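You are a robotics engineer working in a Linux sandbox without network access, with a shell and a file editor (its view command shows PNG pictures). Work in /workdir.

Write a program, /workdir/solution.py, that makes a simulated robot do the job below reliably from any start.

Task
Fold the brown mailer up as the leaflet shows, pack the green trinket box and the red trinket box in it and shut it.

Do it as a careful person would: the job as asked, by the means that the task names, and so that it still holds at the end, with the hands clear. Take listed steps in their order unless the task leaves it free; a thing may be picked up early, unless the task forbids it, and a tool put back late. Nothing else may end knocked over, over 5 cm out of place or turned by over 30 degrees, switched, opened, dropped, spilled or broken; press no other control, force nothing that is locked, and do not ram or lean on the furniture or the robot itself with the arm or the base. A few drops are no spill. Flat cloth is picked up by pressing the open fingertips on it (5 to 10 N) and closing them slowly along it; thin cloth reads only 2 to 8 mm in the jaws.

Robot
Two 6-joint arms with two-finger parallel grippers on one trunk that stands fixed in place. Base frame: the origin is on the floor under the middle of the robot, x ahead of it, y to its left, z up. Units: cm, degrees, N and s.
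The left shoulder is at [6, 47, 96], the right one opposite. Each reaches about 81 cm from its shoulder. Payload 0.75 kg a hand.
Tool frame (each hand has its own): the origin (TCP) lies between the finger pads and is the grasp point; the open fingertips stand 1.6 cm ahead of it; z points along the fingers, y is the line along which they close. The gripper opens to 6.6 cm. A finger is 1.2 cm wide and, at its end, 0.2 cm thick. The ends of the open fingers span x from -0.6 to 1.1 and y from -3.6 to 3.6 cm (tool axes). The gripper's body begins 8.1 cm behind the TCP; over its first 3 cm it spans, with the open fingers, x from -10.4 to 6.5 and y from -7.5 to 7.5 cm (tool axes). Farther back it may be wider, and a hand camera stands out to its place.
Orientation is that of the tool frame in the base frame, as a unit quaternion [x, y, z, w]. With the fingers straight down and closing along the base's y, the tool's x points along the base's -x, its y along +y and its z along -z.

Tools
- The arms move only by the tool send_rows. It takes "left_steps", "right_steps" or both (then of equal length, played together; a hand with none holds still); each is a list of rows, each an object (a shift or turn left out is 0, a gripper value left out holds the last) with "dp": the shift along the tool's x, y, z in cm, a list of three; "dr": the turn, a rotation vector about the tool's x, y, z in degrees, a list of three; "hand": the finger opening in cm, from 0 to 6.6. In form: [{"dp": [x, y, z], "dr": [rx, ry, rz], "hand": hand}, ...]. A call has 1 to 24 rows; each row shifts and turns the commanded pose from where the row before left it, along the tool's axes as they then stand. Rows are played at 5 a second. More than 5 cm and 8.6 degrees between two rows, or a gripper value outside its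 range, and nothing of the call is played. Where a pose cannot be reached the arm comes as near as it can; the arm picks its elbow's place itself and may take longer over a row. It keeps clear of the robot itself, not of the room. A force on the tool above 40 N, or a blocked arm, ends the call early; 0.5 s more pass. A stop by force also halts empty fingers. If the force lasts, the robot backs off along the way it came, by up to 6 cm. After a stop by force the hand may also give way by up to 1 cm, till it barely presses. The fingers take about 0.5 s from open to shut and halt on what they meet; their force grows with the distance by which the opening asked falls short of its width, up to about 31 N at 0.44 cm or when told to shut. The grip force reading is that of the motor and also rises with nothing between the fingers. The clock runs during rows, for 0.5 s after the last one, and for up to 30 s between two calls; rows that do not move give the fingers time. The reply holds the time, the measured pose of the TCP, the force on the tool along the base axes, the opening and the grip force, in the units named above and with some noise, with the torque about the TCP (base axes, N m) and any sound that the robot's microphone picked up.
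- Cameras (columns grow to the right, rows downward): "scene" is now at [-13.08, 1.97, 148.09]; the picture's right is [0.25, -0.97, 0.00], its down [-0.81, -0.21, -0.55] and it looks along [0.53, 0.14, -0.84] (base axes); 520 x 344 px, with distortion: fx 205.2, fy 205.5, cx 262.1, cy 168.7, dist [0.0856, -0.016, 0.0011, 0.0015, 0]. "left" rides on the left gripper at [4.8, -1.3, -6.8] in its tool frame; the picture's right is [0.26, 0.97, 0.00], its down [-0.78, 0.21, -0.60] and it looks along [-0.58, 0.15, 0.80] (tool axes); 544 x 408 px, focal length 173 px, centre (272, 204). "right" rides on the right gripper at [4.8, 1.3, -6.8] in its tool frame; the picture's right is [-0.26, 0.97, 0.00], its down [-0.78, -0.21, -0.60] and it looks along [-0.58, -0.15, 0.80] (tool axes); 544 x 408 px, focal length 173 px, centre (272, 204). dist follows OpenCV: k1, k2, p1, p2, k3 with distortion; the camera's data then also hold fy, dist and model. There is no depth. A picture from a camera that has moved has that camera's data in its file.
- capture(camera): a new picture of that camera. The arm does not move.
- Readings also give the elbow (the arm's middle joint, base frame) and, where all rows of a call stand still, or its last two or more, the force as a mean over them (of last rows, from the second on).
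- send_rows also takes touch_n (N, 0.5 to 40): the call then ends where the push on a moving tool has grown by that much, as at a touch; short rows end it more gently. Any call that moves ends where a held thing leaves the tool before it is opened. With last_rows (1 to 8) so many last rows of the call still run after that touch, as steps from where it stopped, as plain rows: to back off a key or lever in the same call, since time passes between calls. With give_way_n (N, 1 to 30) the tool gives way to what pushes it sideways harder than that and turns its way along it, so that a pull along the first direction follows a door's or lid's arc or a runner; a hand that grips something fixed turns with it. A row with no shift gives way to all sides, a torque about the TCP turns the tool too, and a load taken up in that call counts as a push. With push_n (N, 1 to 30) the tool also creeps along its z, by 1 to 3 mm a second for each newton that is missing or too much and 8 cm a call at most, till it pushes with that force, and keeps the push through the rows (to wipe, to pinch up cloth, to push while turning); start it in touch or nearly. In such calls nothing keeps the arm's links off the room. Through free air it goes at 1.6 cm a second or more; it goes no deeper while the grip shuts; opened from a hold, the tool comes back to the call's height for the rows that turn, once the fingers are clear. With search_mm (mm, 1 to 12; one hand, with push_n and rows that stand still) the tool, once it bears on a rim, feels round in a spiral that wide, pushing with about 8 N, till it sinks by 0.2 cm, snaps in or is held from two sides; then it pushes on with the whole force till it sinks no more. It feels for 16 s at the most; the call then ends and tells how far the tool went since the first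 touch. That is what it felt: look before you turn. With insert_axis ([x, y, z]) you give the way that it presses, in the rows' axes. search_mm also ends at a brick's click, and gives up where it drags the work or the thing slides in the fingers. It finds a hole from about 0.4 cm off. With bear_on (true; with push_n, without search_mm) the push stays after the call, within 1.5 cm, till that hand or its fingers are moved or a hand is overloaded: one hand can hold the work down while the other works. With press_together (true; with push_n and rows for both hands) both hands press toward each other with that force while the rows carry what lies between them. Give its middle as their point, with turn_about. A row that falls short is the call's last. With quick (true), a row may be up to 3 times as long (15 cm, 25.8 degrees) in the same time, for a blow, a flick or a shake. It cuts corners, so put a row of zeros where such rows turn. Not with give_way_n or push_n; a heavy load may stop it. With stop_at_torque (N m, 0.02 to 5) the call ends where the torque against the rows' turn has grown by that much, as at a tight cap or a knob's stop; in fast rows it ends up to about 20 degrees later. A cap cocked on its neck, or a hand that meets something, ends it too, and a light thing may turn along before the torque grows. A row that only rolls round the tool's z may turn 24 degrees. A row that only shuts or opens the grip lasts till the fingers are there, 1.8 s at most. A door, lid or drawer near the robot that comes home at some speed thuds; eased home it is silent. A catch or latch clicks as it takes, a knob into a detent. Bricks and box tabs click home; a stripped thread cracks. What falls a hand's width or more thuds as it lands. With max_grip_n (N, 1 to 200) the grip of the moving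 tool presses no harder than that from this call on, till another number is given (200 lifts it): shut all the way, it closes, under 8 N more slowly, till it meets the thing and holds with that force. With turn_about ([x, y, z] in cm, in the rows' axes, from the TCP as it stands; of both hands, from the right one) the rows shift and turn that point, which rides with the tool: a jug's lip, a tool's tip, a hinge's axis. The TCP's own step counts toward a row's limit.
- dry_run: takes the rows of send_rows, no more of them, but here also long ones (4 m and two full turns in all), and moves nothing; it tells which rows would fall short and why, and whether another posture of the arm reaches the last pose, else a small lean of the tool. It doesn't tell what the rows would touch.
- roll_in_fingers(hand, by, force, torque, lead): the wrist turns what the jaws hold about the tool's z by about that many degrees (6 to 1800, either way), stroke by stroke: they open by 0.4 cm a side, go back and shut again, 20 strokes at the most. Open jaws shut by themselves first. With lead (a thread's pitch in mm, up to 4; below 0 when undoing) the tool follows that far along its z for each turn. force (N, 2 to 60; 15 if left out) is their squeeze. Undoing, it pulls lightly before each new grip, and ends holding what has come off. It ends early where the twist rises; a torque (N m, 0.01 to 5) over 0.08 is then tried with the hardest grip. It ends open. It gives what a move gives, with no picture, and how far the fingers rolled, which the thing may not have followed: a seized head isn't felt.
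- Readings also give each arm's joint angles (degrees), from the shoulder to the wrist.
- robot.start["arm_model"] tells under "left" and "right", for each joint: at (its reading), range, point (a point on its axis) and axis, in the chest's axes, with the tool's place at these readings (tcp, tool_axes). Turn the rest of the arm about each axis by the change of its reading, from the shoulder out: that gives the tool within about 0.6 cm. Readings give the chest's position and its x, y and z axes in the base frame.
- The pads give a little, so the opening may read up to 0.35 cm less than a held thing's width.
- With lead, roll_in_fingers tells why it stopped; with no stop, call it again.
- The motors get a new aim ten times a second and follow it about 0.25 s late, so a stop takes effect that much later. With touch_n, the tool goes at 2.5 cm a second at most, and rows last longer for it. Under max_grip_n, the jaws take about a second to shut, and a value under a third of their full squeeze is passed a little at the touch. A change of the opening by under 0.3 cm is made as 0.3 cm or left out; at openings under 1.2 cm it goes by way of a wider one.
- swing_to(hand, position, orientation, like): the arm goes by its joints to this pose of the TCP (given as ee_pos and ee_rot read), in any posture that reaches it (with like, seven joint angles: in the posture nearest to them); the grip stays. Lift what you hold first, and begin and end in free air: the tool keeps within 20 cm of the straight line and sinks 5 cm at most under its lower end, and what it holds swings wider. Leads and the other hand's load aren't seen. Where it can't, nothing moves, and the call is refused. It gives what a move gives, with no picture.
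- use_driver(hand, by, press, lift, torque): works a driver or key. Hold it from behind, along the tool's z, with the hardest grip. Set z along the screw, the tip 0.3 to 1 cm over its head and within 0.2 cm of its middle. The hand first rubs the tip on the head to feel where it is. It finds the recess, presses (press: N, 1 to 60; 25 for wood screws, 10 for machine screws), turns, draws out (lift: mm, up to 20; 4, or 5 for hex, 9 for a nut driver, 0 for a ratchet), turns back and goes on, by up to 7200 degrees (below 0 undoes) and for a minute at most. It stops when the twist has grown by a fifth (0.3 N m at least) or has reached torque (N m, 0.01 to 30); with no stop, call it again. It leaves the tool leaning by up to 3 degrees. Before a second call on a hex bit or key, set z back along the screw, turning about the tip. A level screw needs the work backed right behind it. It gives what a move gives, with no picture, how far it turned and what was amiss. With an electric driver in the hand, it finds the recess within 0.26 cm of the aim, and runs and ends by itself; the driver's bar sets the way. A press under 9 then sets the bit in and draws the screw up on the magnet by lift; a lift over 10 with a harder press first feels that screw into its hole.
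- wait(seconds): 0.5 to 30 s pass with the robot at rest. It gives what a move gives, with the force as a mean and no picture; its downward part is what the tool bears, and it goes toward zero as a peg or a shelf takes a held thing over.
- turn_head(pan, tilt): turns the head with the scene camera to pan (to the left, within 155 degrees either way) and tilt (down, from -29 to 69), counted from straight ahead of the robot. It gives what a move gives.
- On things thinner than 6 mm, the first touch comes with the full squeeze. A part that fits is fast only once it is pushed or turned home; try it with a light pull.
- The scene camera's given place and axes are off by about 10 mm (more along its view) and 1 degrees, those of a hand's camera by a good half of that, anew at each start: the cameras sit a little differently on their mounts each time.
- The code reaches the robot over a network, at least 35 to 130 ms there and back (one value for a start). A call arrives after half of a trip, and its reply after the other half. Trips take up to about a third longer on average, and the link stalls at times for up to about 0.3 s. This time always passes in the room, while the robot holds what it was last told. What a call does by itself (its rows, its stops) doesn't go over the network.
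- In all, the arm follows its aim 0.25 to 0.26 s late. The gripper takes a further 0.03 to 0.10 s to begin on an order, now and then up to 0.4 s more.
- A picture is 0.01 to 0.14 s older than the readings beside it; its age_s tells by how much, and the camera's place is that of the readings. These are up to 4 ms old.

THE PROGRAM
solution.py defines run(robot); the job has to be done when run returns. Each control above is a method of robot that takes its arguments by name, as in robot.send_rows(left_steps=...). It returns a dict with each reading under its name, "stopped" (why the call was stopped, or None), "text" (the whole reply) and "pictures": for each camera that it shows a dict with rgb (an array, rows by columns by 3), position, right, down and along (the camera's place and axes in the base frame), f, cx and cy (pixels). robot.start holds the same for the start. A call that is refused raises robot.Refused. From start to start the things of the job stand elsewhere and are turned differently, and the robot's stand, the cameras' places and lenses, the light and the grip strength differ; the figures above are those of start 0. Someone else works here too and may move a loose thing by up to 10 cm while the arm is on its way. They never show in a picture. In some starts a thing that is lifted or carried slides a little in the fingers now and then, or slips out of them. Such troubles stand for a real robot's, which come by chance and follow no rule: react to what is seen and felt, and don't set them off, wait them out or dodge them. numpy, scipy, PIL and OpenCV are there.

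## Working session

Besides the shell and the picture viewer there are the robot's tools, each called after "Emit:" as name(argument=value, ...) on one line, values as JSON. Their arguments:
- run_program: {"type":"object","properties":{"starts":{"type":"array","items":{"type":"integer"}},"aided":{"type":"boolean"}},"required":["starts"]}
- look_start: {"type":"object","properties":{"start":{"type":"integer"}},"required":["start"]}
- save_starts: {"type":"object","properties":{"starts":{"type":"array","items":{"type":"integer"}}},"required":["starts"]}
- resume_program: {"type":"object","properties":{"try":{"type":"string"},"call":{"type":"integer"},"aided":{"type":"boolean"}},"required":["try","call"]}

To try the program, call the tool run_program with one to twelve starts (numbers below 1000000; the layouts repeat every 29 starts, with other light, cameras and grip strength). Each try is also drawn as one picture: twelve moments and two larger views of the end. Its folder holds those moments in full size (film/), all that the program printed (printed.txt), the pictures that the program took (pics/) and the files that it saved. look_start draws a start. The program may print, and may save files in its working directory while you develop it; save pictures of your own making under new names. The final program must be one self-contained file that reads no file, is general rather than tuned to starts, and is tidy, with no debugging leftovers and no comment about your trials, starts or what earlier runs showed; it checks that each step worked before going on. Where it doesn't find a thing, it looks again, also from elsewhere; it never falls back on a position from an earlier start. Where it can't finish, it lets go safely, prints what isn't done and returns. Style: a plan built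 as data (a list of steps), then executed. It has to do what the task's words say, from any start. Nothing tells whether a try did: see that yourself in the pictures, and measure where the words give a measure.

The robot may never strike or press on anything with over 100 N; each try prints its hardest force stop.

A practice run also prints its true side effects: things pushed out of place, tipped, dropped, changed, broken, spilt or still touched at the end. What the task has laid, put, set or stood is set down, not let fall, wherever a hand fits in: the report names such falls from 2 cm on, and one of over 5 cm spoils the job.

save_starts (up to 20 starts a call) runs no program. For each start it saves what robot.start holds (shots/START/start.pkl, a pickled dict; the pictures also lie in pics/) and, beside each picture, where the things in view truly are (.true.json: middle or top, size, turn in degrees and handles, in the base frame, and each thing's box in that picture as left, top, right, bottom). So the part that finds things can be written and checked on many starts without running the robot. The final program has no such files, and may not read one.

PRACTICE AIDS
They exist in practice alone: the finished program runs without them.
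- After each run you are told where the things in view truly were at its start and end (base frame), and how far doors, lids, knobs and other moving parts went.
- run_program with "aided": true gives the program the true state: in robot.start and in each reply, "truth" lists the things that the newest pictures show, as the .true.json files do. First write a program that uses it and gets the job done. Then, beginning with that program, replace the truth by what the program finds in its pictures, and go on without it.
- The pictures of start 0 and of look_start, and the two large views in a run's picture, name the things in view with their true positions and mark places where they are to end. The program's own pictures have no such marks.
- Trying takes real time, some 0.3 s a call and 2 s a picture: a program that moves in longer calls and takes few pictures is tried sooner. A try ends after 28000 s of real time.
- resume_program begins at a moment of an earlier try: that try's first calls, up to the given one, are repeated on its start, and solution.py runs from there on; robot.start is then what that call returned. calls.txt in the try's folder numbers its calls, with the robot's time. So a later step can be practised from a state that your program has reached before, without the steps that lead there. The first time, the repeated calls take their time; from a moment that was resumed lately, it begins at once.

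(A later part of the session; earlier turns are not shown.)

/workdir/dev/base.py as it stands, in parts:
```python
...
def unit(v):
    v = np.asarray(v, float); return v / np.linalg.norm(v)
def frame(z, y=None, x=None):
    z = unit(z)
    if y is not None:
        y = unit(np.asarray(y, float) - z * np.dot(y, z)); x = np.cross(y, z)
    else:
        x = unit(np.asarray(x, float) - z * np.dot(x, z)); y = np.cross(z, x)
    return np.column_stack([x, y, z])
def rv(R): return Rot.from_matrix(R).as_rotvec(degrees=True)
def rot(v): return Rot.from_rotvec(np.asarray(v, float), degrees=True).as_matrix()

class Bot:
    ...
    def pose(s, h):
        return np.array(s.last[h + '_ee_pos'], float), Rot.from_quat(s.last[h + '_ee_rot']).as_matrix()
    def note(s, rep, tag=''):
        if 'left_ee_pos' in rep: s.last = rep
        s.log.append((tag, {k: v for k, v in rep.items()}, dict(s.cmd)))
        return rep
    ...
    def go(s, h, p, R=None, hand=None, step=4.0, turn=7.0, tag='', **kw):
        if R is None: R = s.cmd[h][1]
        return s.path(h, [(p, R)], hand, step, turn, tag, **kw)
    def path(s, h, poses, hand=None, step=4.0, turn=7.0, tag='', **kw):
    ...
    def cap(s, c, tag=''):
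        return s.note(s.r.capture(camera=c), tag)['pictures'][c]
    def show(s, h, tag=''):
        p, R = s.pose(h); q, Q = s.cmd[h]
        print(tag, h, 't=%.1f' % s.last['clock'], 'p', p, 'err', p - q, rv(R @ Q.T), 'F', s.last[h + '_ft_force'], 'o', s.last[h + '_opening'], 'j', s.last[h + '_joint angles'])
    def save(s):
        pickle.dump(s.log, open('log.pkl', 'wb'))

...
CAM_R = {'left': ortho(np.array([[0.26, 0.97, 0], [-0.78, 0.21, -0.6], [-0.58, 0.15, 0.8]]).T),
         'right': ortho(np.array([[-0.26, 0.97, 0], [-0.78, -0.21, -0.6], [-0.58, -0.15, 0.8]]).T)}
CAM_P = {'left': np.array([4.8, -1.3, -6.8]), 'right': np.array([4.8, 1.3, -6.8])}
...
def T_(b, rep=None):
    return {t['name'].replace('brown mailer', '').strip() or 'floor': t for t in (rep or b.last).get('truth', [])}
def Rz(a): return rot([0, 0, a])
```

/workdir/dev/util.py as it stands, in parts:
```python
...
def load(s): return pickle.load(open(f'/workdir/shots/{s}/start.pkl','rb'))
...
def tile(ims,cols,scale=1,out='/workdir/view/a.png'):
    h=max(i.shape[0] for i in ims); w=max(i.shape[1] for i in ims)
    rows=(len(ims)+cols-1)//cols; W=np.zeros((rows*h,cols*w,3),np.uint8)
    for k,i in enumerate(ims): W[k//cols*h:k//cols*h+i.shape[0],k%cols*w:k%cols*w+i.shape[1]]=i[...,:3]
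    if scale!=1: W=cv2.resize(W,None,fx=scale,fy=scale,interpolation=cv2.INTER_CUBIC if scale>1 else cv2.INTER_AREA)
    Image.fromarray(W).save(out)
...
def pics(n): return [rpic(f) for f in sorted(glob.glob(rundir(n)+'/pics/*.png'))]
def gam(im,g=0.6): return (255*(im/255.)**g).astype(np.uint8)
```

View /workdir/view/a.png

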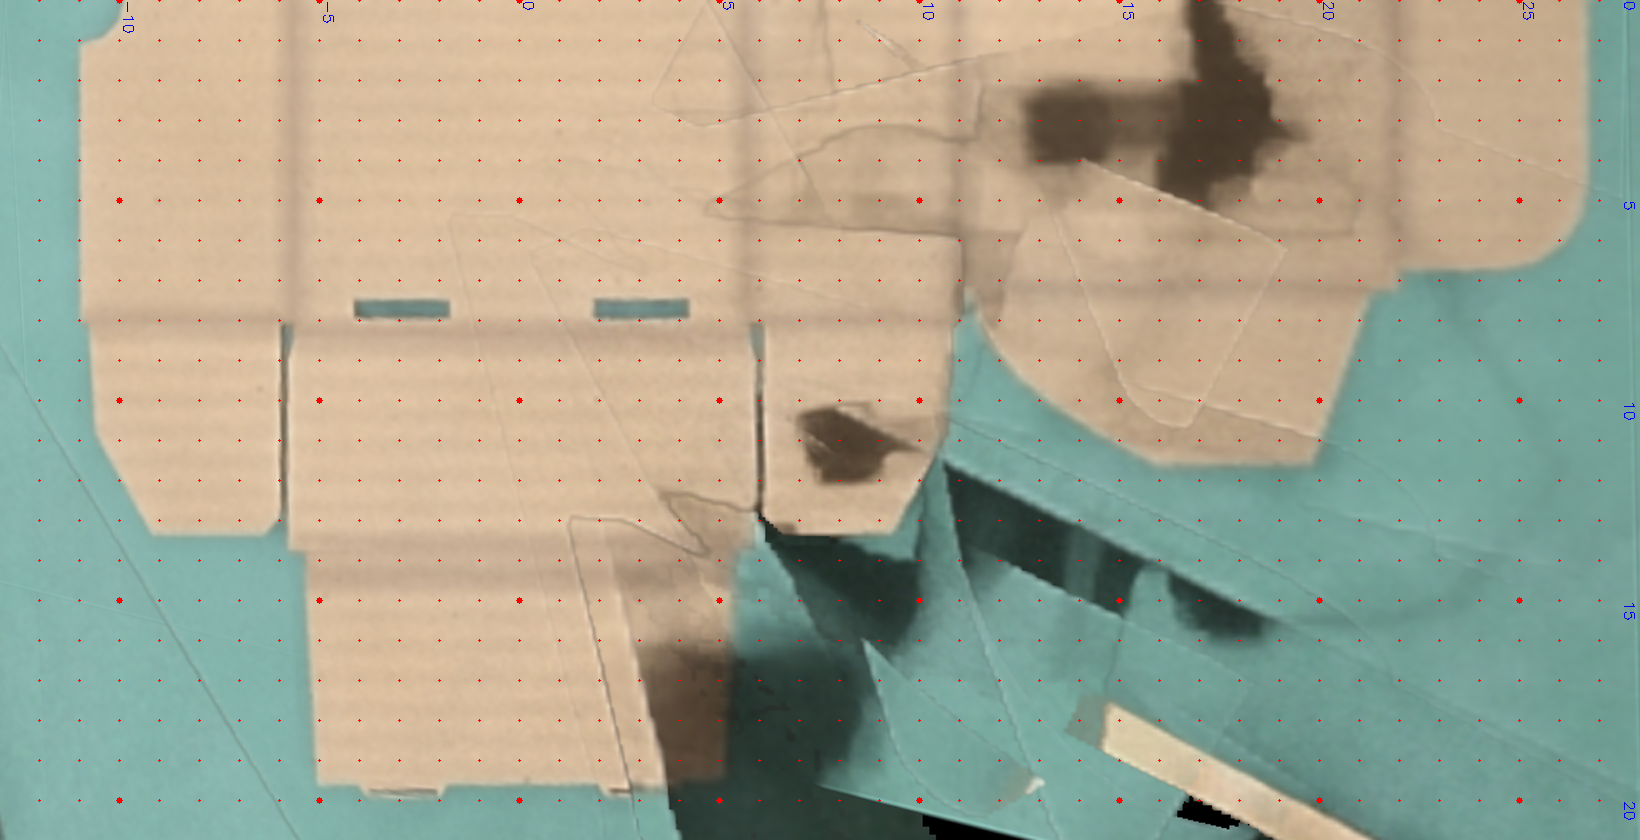

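```bash
cd /workdir
cat >> dev/base.py <<'E'
SH = {'left': np.array([6, 47, 96.]), 'right': np.array([6, -47, 96.])}
SHORT = {'front wall': 'F', 'back wall': 'B', 'lid': 'L', 'tuck flap': 'T'}
for _s in ('left', 'right'):
    for _n, _a in [('front ear', 'fe'), ('back ear', 'be'), ('outer wall', 'o'), ('wall top', 't'), ('inner wall', 'i'), ('lid wing', 'w')]:
        SHORT[_s + ' ' + _n] = _s[0] + _a
def angles(b):
    T = T_(b); s = ' '.join('%s=%.0f' % (SHORT[n], t['now']) for n, t in T.items() if n in SHORT and abs(t['now']) > 0.5)
    if 'floor' in T: s += ' | %s %s t%s' % (T['floor']['centre'], T['floor']['yaw'], T['floor']['tilt'])
    return s
import sys
sys.stdout = open('out.txt', 'w', buffering=1)
E
cat > dev/e3.py <<'E'
def run(robot):
    b = Bot(robot)
    try:
        m = T_(b)['floor']; M = Rz(m['yaw']); c = np.array(m['centre']); c[2] = 74
        b.go('left', [36, 38, 98], frame([0, 0, -1], [0, 1, 0]))
        d = unit((c - SH['right']) * [1, 1, 0]); z = d * np.sin(np.radians(30)) + np.array([0, 0, -np.cos(np.radians(30))])
        RR = frame(z, x=-d); P = c + M @ [4, 0, 0]
        b.go('right', [35, -25, 100], RR, hand=0); b.go('right', P + [0, 0, 5] - 1.6 * z, RR); b.show('right')
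        for h in (2, 1, 0.5, 0, -0.5, -1, -1.5):
            b.go('right', P + [0, 0, h] - 1.6 * z, RR); b.show('right', 'h %.1f' % h)
        t = np.radians(25); z = M @ [np.sin(t), 0, -np.cos(t)]
        RL = frame(z, y=M @ [-1, 0, 0])
        def tip(x, h, y=0): return c + M @ [x, y, h] - 1.6 * z
        b.go('left', tip(-22, 6), RL, hand=0); b.show('left'); b.cap('scene'); b.cap('left')
        for h in (2, 1, 0.5, 0, -0.5, -1):
            b.go('left', tip(-22, h), RL); b.show('left', 'h %.1f' % h)
        b.cap('left')
        for x in (-21, -20, -19.5, -19, -18.5):
            b.go('left', tip(x, -0.5), RL); b.show('left', 'x %.1f' % x); print(angles(b))
        b.cap('left')
        for x, h in [(-18.5, 0), (-18.4, 0.5), (-18.3, 1), (-18, 2), (-17, 2), (-15, 2), (-13, 2.5), (-10, 3), (-8, 3.5), (-6, 3.5), (-14, 3)]:
            b.go('left', tip(x, h), RL); b.show('left', 'x %.1f %.1f' % (x, h)); print(angles(b))
            if x in (-18, -13, -6, -14): b.cap('left')
        b.cap('scene')
        for i in range(3):
            b.note(b.r.wait(seconds=3)); print(angles(b))
    finally:
        b.save()
E
cat dev/base.py dev/e3.py > solution.py
```

```text
(no output)
```

Emit:
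run_program(starts=[4], aided=true)

```text
start 4: the program ran to its end; ended at 43 s after 45 calls; force stops 1, the hardest at 41 N; side effects: parcel is still touched; picture: runs/005_start4/film.png
truly, at the start (base frame, cm): brown mailer middle [36.8, 13.6, 74.1], turned -76.0 degrees; green trinket box middle [57.3, -11.4, 75.7], turned 76.0 degrees; brown mailer inside top [37.2, 13.7, 74.3], turned -76.0 degrees; red trinket box middle [59.2, -4.3, 75.7], turned 76.0 degrees; brown mailer front wall middle [28.8, 11.6, 74.1], turned to 0.0 degrees (shut 90.0, open 0.0); brown mailer left front ear middle [26.4, 21.8, 74.1], turned to -0.0 degrees (shut 90.0, open 0.0); brown mailer left outer wall middle [34.2, 24.3, 74.1], turned to -0.0 degrees (shut 90.0, open 0.0); brown mailer left wall top middle [33.5, 27.2, 74.1], turned to 0.0 degrees (shut 90.0, open 0.0); brown mailer left inner wall middle [32.8, 30.0, 74.1], turned to 0.0 degrees (shut 90.0, open 0.0); brown mailer back wall middle [44.9, 15.6, 74.1], turned to -0.0 degrees (shut 90.0, open 0.0); brown mailer left back ear middle [42.3, 25.7, 74.1], turned to 0.0 degrees (shut 90.0, open 0.0); brown mailer right front ear middle [31.4, 1.5, 74.1], turned to -0.0 degrees (shut 90.0, open 0.0); brown mailer right outer wall middle [39.5, 2.9, 74.1], turned to -0.0 degrees (shut 90.0, open 0.0); brown mailer right wall top middle [40.2, 0.0, 74.1], turned to 0.0 degrees (shut 90.0, open 0.0); brown mailer right back ear middle [47.3, 5.4, 74.1], turned to 0.0 degrees (shut 90.0, open 0.0); brown mailer lid middle [52.8, 17.5, 74.1], turned to -0.0 degrees (shut 90.0, open 0.0)
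truly, at the end (base frame, cm): brown mailer middle [38.2, 14.2, 74.1], turned -76.0 degrees; green trinket box middle [57.3, -11.4, 75.7], turned 76.0 degrees; brown mailer inside top [38.6, 14.3, 74.3], turned -76.0 degrees; red trinket box middle [59.2, -4.3, 75.7], turned 76.0 degrees; brown mailer left inner wall middle [34.1, 30.6, 74.2], turned to -0.0 degrees (shut 90.0, open 0.0); brown mailer left wall top middle [34.8, 27.8, 74.2], turned to 0.0 degrees (shut 90.0, open 0.0); brown mailer left outer wall middle [35.5, 24.9, 74.2], turned to 0.0 degrees (shut 90.0, open 0.0); brown mailer right outer wall middle [40.9, 3.5, 74.2], turned to 0.0 degrees (shut 90.0, open 0.0); brown mailer front wall middle [30.2, 12.2, 74.2], turned to 0.2 degrees (shut 90.0, open 0.0); brown mailer right front ear middle [32.9, 2.0, 74.2], turned to 0.0 degrees (shut 90.0, open 0.0); brown mailer left front ear middle [27.7, 22.3, 74.2], turned to -0.0 degrees (shut 90.0, open 0.0); brown mailer right wall top middle [41.7, 0.6, 74.2], turned to -0.0 degrees (shut 90.0, open 0.0); brown mailer back wall middle [46.3, 16.3, 74.1], turned to -0.0 degrees (shut 90.0, open 0.0); brown mailer left back ear middle [43.6, 26.4, 74.2], turned to 0.0 degrees (shut 90.0, open 0.0); brown mailer right back ear middle [48.7, 6.1, 74.2], turned to 0.1 degrees (shut 90.0, open 0.0); brown mailer right inner wall middle [42.4, -2.2, 74.2], turned to -0.0 degrees (shut 90.0, open 0.0)
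truly, parts that move: brown mailer front wall turns from 90 (shut) to 0 (open) degrees: 0 at the start, 0 to 0.2 on the way, 0.2 at the end; brown mailer left front ear turns from 90 (shut) to 0 (open) degrees: -0 at the start, -0 to -0 on the way, -0 at the end; brown mailer left outer wall turns from 90 (shut) to 0 (open) degrees: -0 at the start, -0 to 0.8 on the way, 0 at the end; brown mailer left wall top turns from 90 (shut) to 0 (open) degrees: 0 at the start, 0 to 0.1 on the way, 0 at the end; brown mailer left inner wall turns from 90 (shut) to 0 (open) degrees: 0 at the start, 0 to 0.2 on the way, -0 at the end; brown mailer back wall turns from 90 (shut) to 0 (open) degrees: -0 at the start, -0 to 0.1 on the way, -0 at the end; brown mailer left back ear turns from 90 (shut) to 0 (open) degrees: 0 at the start, 0 to 0 on the way, 0 at the end; brown mailer right front ear turns from 90 (shut) to 0 (open) degrees: -0 at the start, -0 to -0 on the way, 0 at the end
```

```bash
cd /workdir; cut -c1-135 runs/005*/out.txt; python3 -c "
import sys; sys.path.insert(0,'dev')
from util import *
tile([p['rgb'] for p in pics(5)[3:]],3,.9)"
```

```text
 right t=6.9 p [37.68  7.93 78.99] err [ 0.27 -1.08 -1.4 ] [-1.87  0.16  0.2 ] F [-2.9, -5.1, 1.1] o 0.0 j [59.7, 51.4, 0.0, 65.2, 1.7,
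h 2.0 right t=7.7 p [37.8   8.18 76.65] err [ 0.39 -0.83 -0.74] [-1.6  -0.23  0.1 ] F [-3.1, -6.1, 6.0] o 0.0 j [59.7, 54.3, 0.0, 64.5,
h 1.0 right t=8.4 p [38.02  8.53 76.65] err [ 0.61 -0.48  0.26] [-0.55 -0.82  0.11] F [-1.5, -3.2, 8.8] o 0.0 j [59.8, 54.7, 0.0, 64.3,
h 0.5 right t=9.2 p [38.14  8.71 76.63] err [ 0.73 -0.3   0.74] [ 0.01 -1.04  0.09] F [-4.3, -8.8, 15.4] o 0.0 j [59.8, 54.9, 0.0, 64.0
h 0.0 right t=10.0 p [38.24  8.94 76.61] err [ 0.83 -0.07  1.22] [ 0.29 -1.29  0.13] F [-5.3, -9.3, 18.0] o 0.0 j [59.8, 55.2, 0.0, 63.
h -0.5 right t=10.7 p [38.34  9.09 76.6 ] err [0.93 0.08 1.71] [ 0.81 -1.65  0.06] F [-4.8, -8.8, 19.8] o 0.0 j [59.8, 55.4, 0.0, 63.6,
h -1.0 right t=11.5 p [38.45  9.28 76.58] err [1.04 0.27 2.19] [ 1.21 -1.83  0.03] F [-5.6, -10.6, 21.5] o 0.0 j [59.8, 55.6, 0.0, 63.2
h -1.5 right t=12.2 p [38.56  9.44 76.59] err [1.15 0.43 2.7 ] [ 1.58 -2.16 -0.04] F [-5.1, -11.7, 23.4] o 0.0 j [59.8, 55.8, 0.0, 63.0
 left t=13.8 p [31.58 35.13 81.87] err [ 0.27 -0.47  0.42] [-0.54 -0.54 -0.71] F [0.7, -0.3, 1.1] o 0.0 j [8.4, 4.1, 0.0, 144.5, 50.7, 
h 2.0 left t=14.7 p [31.6  35.13 77.9 ] err [ 0.29 -0.47  0.45] [-0.65 -0.59 -0.36] F [0.8, -0.6, 1.1] o 0.0 j [8.4, 13.3, 0.0, 145.3, 
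h 1.0 left t=15.4 p [31.54 35.16 76.82] err [ 0.23 -0.44  0.37] [-0.69 -0.49  0.1 ] F [0.3, -0.8, 2.2] o 0.0 j [8.4, 16.0, 0.0, 145.3, 
h 0.5 left t=16.2 p [31.5  35.15 76.28] err [ 0.19 -0.45  0.33] [-0.7  -0.36  0.19] F [0.3, -0.4, 2.2] o 0.0 j [8.4, 17.3, 0.0, 145.3, 
h 0.0 left t=17.0 p [31.44 35.19 75.79] err [ 0.13 -0.41  0.34] [-0.7  -0.36  0.19] F [-0.1, 0.4, 1.7] o 0.0 j [8.3, 18.4, 0.0, 145.3, 
h -0.5 left t=17.7 p [31.35 35.17 75.28] err [ 0.04 -0.43  0.33] [-0.73 -0.11  0.25] F [-0.3, 0.3, 1.7] o 0.0 j [8.3, 19.7, 0.0, 145.3,
h -1.0 left t=18.5 p [31.36 35.17 75.16] err [ 0.05 -0.43  0.71] [-1.25 -0.5  -0.16] F [-11.8, 9.2, 27.8] o 0.0 j [8.0, 20.2, 0.0, 145.
x -21.0 left t=19.4 p [31.39 35.14 75.19] err [-0.17  0.51  0.24] [-0.52  0.    1.17] F [-10.9, 14.9, 20.5] o 0.0 j [8.6, 19.8, 0.0, 14
 | [37.7, 15.2, 74.1] -76.0 t0
STOP  stopped in row 1 (left hand): the force on the tool passed its limit at 41 N (the readings are from after the stop); the commande
x -20.0 left t=20.5 p [31.71 35.02 75.36] err [-0.09  1.36  0.41] [-0.15 -0.25  1.94] F [1.6, 0.1, 0.3] o 0.0 j [9.3, 19.4, 0.0, 145.1,
 | [37.8, 15.0, 74.1] -76.0 t0
x -19.5 left t=21.3 p [31.46 34.87 75.27] err [-0.46  1.69  0.32] [-0.    0.38  2.05] F [-2.8, 1.0, 3.7] o 0.0 j [9.8, 19.4, 0.0, 145.1
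 | [37.9, 15.0, 74.1] -76.0 t0
x -19.0 left t=22.1 p [31.63 34.46 75.29] err [-0.41  1.77  0.34] [0.01 0.29 2.18] F [-3.0, 2.4, 4.1] o 0.0 j [10.7, 19.5, 0.0, 144.6, 
 | [38.1, 14.6, 74.2] -76.0 t0
x -18.5 left t=22.8 p [31.8  33.94 75.33] err [-0.36  1.73  0.38] [0.01 0.29 2.18] F [-2.4, 2.4, 5.1] o 0.0 j [11.9, 19.7, 0.0, 144.1, 
 | [38.3, 14.2, 74.2] -76.0 t0
x -18.5 0.0 left t=23.6 p [31.72 33.96 75.33] err [-0.44  1.75 -0.12] [0.28 0.85 2.43] F [0.6, 0.8, -0.2] o 0.0 j [12.0, 19.5, 0.0, 144
 | [38.2, 14.2, 74.2] -76.0 t0
x -18.4 0.5 left t=24.4 p [31.63 33.78 75.77] err [-0.56  1.67 -0.18] [0.37 1.04 2.16] F [0.8, -0.1, -3.5] o 0.0 j [12.4, 18.5, 0.0, 14
 | [38.2, 14.2, 74.1] -76.0 t0
x -18.3 1.0 left t=25.2 p [31.62 33.73 76.26] err [-0.59  1.72 -0.19] [0.37 1.18 2.23] F [0.2, 0.2, -2.9] o 0.0 j [12.6, 17.3, 0.0, 144
 | [38.2, 14.2, 74.1] -76.0 t0
x -18.0 2.0 left t=25.9 p [31.65 33.57 77.13] err [-0.63  1.85 -0.32] [0.46 1.41 2.18] F [-1.5, 1.0, -2.4] o 0.0 j [13.0, 15.3, 0.0, 14
 | [38.2, 14.2, 74.1] -76.0 t0
x -17.0 2.0 left t=26.7 p [31.92 32.49 77.36] err [-0.6   1.74 -0.09] [0.24 1.14 2.13] F [-1.3, 1.5, -1.6] o 0.0 j [15.1, 15.2, 0.0, 14
 | [38.2, 14.2, 74.1] -76.0 t0
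x -15.0 2.0 left t=27.5 p [32.65 30.59 77.49] err [-0.36  1.78  0.04] [0.19 0.6  1.89] F [-2.6, 1.4, 0.7] o 0.0 j [18.8, 16.0, 0.0, 140
 | [38.2, 14.2, 74.1] -76.0 t0
x -13.0 2.5 left t=28.3 p [33.09 28.65 77.95] err [-0.4   1.78 -0.  ] [0.18 0.74 1.98] F [-3.2, 1.5, 0.5] o 0.0 j [22.4, 16.1, 0.0, 138
 | [38.2, 14.2, 74.1] -76.0 t0
x -10.0 3.0 left t=29.1 p [33.81 25.81 78.51] err [-0.41  1.85  0.06] [0.19 0.63 2.  ] F [-3.0, 2.1, 2.1] o 0.0 j [27.1, 16.9, 0.0, 134
 | [38.2, 14.2, 74.2] -76.0 t0
x -8.0 3.5 left t=29.9 p [34.47 23.98 78.93] err [-0.23  1.96 -0.02] [0.31 0.56 2.14] F [-3.1, 0.6, 1.5] o 0.0 j [29.8, 17.6, 0.0, 131.
 | [38.2, 14.2, 74.1] -76.0 t0
x -6.0 3.5 left t=30.6 p [35.11 22.15 79.03] err [-0.07  2.07  0.08] [0.31 0.56 2.14] F [-2.9, 1.6, 1.4] o 0.0 j [32.1, 19.1, 0.0, 127.
 | [38.2, 14.2, 74.1] -76.0 t0
x -14.0 3.0 left t=31.8 p [33.19 29.38 78.15] err [-0.06  1.54 -0.3 ] [0.43 0.72 1.75] F [3.3, -1.0, -2.2] o 0.0 j [21.0, 15.5, 0.0, 13
 | [38.2, 14.2, 74.1] -76.0 t0
 | [38.2, 14.2, 74.1] -76.0 t0
 | [38.2, 14.2, 74.1] -76.0 t0
 | [38.2, 14.2, 74.1] -76.0 t0
```

View /workdir/view/a.png

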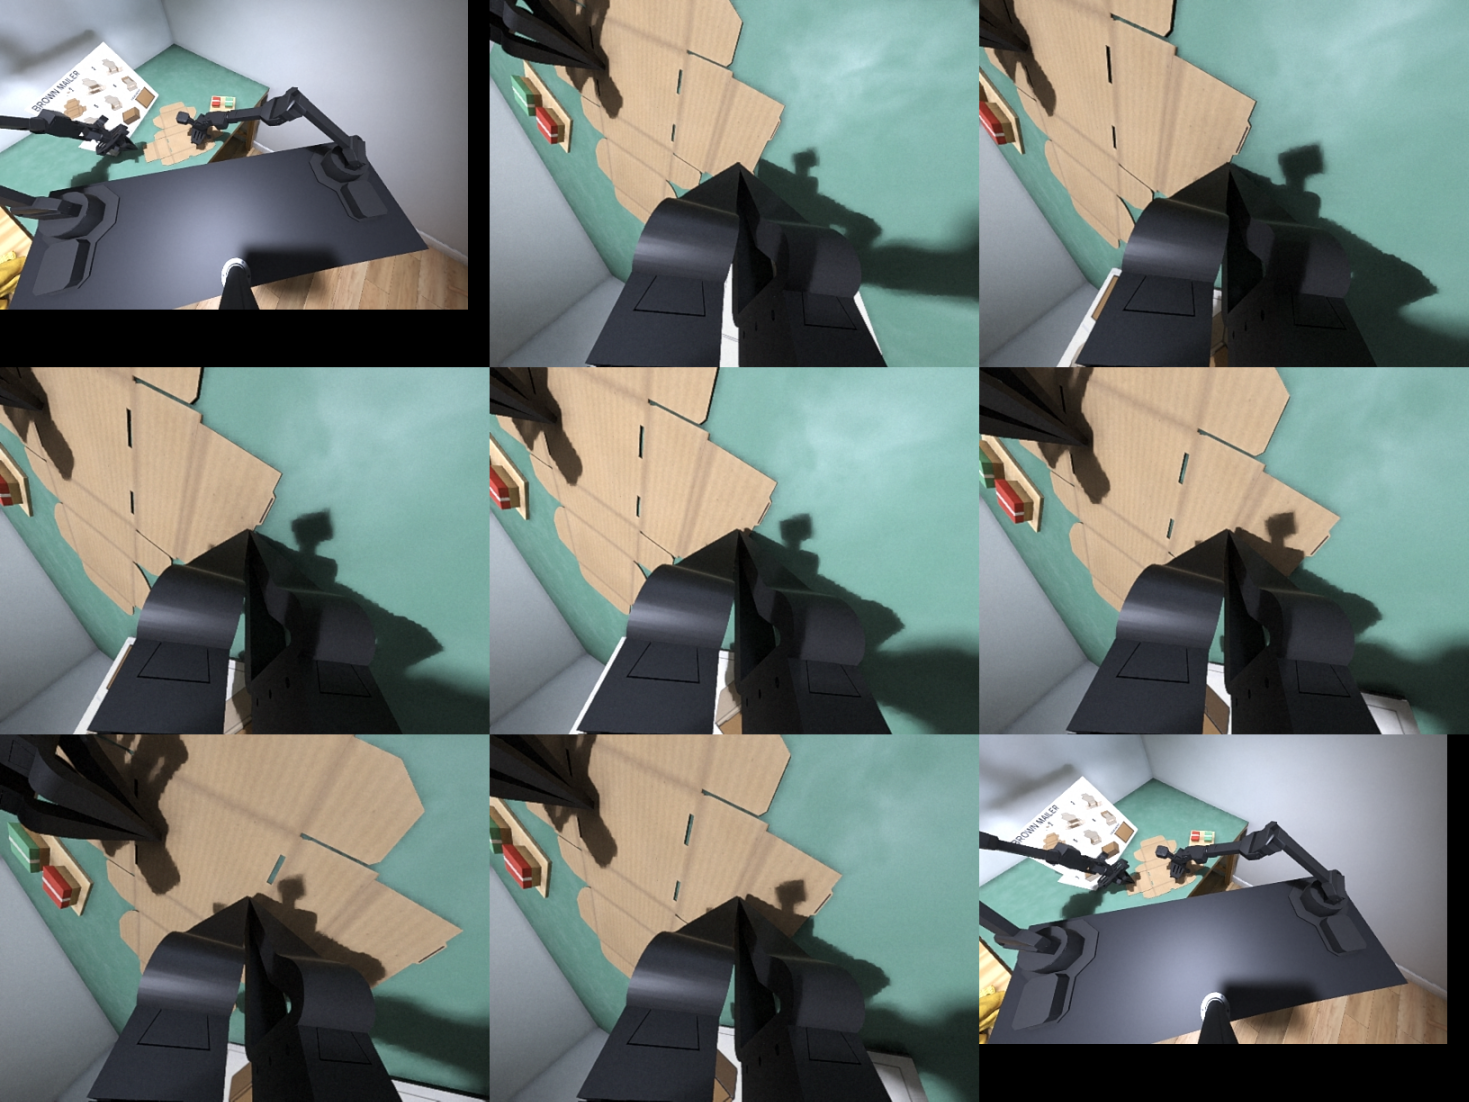

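```bash
cd /workdir; grep STOP runs/005*/out.txt; python3 - <<'E'
import sys; sys.path.insert(0,'/workdir/dev')
from util import *
np.set_printoptions(precision=2,suppress=True,linewidth=200)
# finger silhouettes over starts
ims=[]
for h in('left','right'):
    A=[load(s)['pictures'][h] for s in range(29)]
    print(h,[(a['f'],a['cx'],a['cy'],a['rgb'].shape[:2],'dist' in a) for a in A[:6]], np.ptp([a['f'] for a in A]))
    ims.append((np.mean([a['rgb'].max(-1)<45 for a in A],0)[...,None]*np.array([255,255,255])).astype(np.uint8))
    from scipy.spatial.transform import Rotation as Rot
    for s in range(4):
        d=load(s); R=Rot.from_quat(d[h+'_ee_rot']).as_matrix(); p=d['pictures'][h]
        print(R.T@(p['position']-d[h+'_ee_pos']),R.T@p['along'],R.T@p['right'])
tile(ims+[gam(load(s)['pictures']['left']['rgb'],.5) for s in(1,2,7,10)],3)
for s in range(3): print(load(s)['arm_model']['left']['point'], load(s)['arm_model']['left']['at'])
E
```

```text
STOP  stopped in row 1 (left hand): the force on the tool passed its limit at 41 N (the readings are from after the stop); the commanded pose is now the measured one
left [(172.7, 272.0, 204.0, (408, 544), False), (172.7, 272.0, 204.0, (408, 544), False), (172.7, 272.0, 204.0, (408, 544), False), (172.7, 272.0, 204.0, (408, 544), False), (172.7, 272.0, 204.0, (408, 544), False), (172.7, 272.0, 204.0, (408, 544), False)] 0.0
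[ 4.92 -1.17 -6.63] [-0.58  0.15  0.8 ] [0.26 0.97 0.  ]
[ 4.76 -1.08 -6.67] [-0.58  0.15  0.8 ] [0.26 0.97 0.  ]
[ 4.98 -1.38 -6.59] [-0.58  0.15  0.8 ] [0.26 0.97 0.  ]
[ 4.7  -1.43 -6.68] [-0.58  0.15  0.8 ] [ 0.26  0.97 -0.  ]
right [(172.7, 272.0, 204.0, (408, 544), False), (172.7, 272.0, 204.0, (408, 544), False), (172.7, 272.0, 204.0, (408, 544), False), (172.7, 272.0, 204.0, (408, 544), False), (172.7, 272.0, 204.0, (408, 544), False), (172.7, 272.0, 204.0, (408, 544), False)] 0.0
[ 4.72  1.2  -6.79] [-0.57 -0.15  0.8 ] [-0.26  0.97 -0.  ]
[ 4.78  1.18 -6.77] [-0.58 -0.15  0.8 ] [-0.26  0.97 -0.  ]
[ 4.7   1.25 -6.78] [-0.58 -0.15  0.8 ] [-0.26  0.97  0.  ]
[ 4.76  1.33 -6.78] [-0.58 -0.15  0.8 ] [-0.26  0.97  0.  ]
[[6.0, 47.0, -4.8], [6.0, 47.0, 0.0], [6.0, 47.0, 0.0], [13.54, 40.53, 28.93], [28.72, 27.52, 29.45], [36.31, 21.01, 29.71], [36.13, 21.15, 19.23]] [40.61, 7.73, 0.0, 80.78, 0.03, 92.73, 40.37]
[[6.0, 47.0, -4.81], [6.0, 47.0, 0.0], [6.0, 47.0, 0.0], [17.56, 42.3, 27.92], [36.06, 34.78, 26.83], [45.31, 31.02, 26.29], [45.09, 31.11, 15.82]] [22.13, 12.86, 0.0, 80.26, 0.01, 88.2, 21.93]
[[6.0, 47.0, -4.8], [6.0, 47.0, 0.0], [6.0, 47.0, 0.0], [14.5, 39.54, 28.42], [29.47, 26.39, 26.68], [36.95, 19.81, 25.82], [36.77, 19.96, 15.35]] [41.29, 10.48, 0.0, 84.5, 0.05, 86.34, 41.06]
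```

View /workdir/view/a.png

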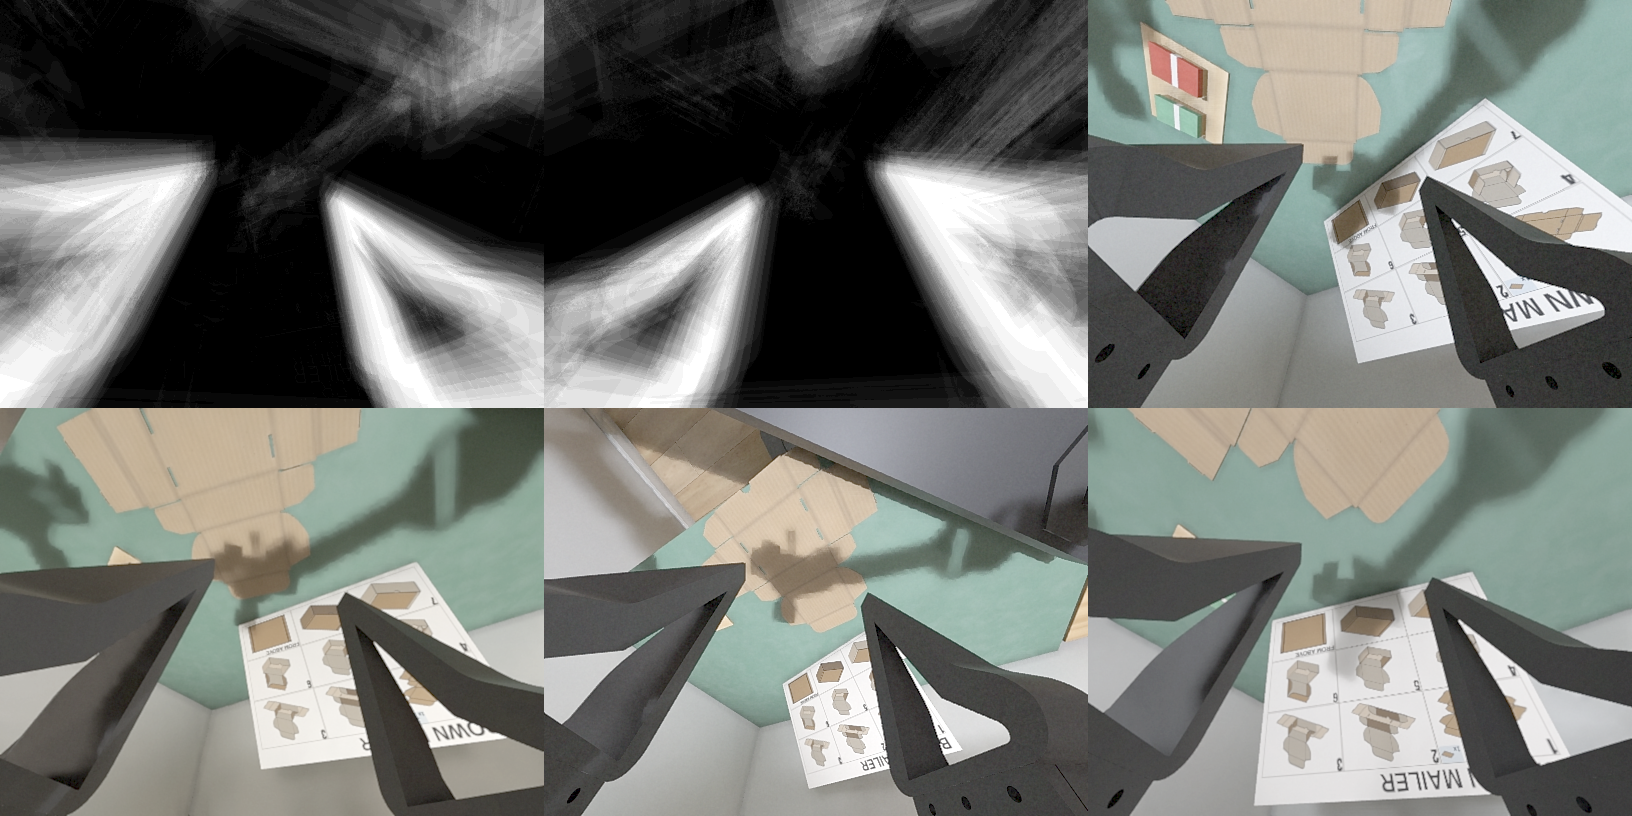

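```bash
cd /workdir; cat > dev/kin.py <<'E'

SIGN = {'left': -1.0, 'right': 1.0}
R_TOOL = np.array([[0, 0, 1.], [0, 1, 0], [-1, 0, 0]])
UPPER, BEND, FORE, HAND = 30.594, 11.31, 30.0, 19.97
def _r(ax, a):
    c, s = math.cos(math.radians(a)), math.sin(math.radians(a))
    if ax == 0: return np.array([[1, 0, 0], [0, c, -s], [0, s, c]])
    if ax == 1: return np.array([[c, 0, s], [0, 1, 0], [-s, 0, c]])
    return np.array([[c, -s, 0], [s, c, 0], [0, 0, 1]])
def chain(h, q):
    s = SIGN[h]; A = _r(2, s * q[0]); B = A @ _r(1, q[1] + BEND); C = A @ _r(1, q[1] + q[2] - 90)
    D = C @ _r(0, s * q[3]); E = D @ _r(1, q[4]); F = E @ _r(0, s * q[5])
    el = SH[h] + UPPER * B[:, 2]; wr = el + FORE * C[:, 0]; p = wr + HAND * E[:, 0]
    axes = np.array([s * A[:, 2], A[:, 1], A[:, 1], s * C[:, 0], D[:, 1], s * E[:, 0]])
    return p, F @ R_TOOL, axes, np.array([SH[h], SH[h], el, wr, wr, wr])
def ik(h, p, R):
    s = SIGN[h]; w = np.asarray(p) - HAND * R[:, 2] - SH[h]; r = math.hypot(w[0], w[1]); d = math.hypot(r, w[2])
    c = (d * d - UPPER ** 2 - FORE ** 2) / (2 * UPPER * FORE)
    if abs(c) > 1: return None
    e = math.acos(c); a = math.atan2(r, w[2]) - math.atan2(FORE * math.sin(e), UPPER + FORE * math.cos(e))
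    head = math.degrees(math.atan2(w[1], w[0])); q1 = math.degrees(a) - BEND; q2 = math.degrees(e) + BEND
    W = (_r(2, head) @ _r(1, q1 + q2 - 90)).T @ R @ R_TOOL.T
    return np.array([s * head, q1, q2, s * math.degrees(math.atan2(W[1, 0], -W[2, 0])), math.degrees(math.acos(max(-1, min(1, W[0, 0])))), s * math.degrees(math.atan2(W[0, 1], W[0, 2]))])
def joints(rep, h):
    j = rep[h + '_joint angles']; return np.array(j[:2] + j[3:], float)
E
cat > dev/e4.py <<'E'
def run(robot):
    b = Bot(robot); rng = np.random.default_rng(int(robot.start['left_ee_pos'][0] * 100))
    try:
        m = T_(b)['floor']; M = Rz(m['yaw']); c = np.array(m['centre']); c[2] = 74
        for h in ('left', 'right'):
            q = joints(b.last, h); p, R = b.pose(h); print(h, chain(h, q)[0] - p, rv(chain(h, q)[1] @ R.T), ik(h, p, R) - q)
        down = frame([0, 0, -1], [0, 1, 0])
        for h in ('left', 'right'):
            if h == 'left':
                if b.pose('right')[0][1] > -40: b.go('right', [38, -28, 102], down)
            else:
                b.go('left', [32, 42, 105], down)
                if b.pose('right')[0][1] < -40: b.go('right', [36, -40, 102], down)
            poses = []
            while len(poses) < 18:
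                p = c + [rng.uniform(-6, 12), rng.uniform(-20, 12), rng.uniform(5, 20)]
                R = rot(rng.normal(size=3) * [25, 25, 0]) @ Rz(rng.uniform(-130, 130)) @ down
                q = ik(h, p, R)
                if q is None or q[1] > 67 or q[2] > 140 or not 20 < q[4] < 115 or abs(q[5]) > 150 or abs(q[3]) > 70 or R[2, 2] > -0.64: continue
                pts = p + np.array([[0, 8, -8], [0, -8, -8], [-10, 0, -10], [7, 0, -6], [0, 0, -20]]) @ R.T
                if pts[:, 0].min() < 23 or pts[:, 2].min() < 80 or (pts @ [0.6, 0.8, 0]).max() > 52: continue
                C = R @ CAM_R[h]; x = C.T @ (c + M @ [0, 4, 0] - p - R @ CAM_P[h])
                if x[2] < 8 or abs(x[0] / x[2]) > 0.7 or not -0.7 < x[1] / x[2] < 0.1: continue
                poses.append((q, p, R))
            poses.sort(key=lambda a: a[0][5])
            for k, (q, p, R) in enumerate(poses):
                b.path(h, [(p, R)] * 3, hand=[6.6, 4.0, 1.5][k % 3]); b.cap(h, 'cal'); b.show(h)
    finally:
        b.save()
E
cat dev/base.py dev/kin.py dev/e4.py > solution.py
```

```text
(no output)
```

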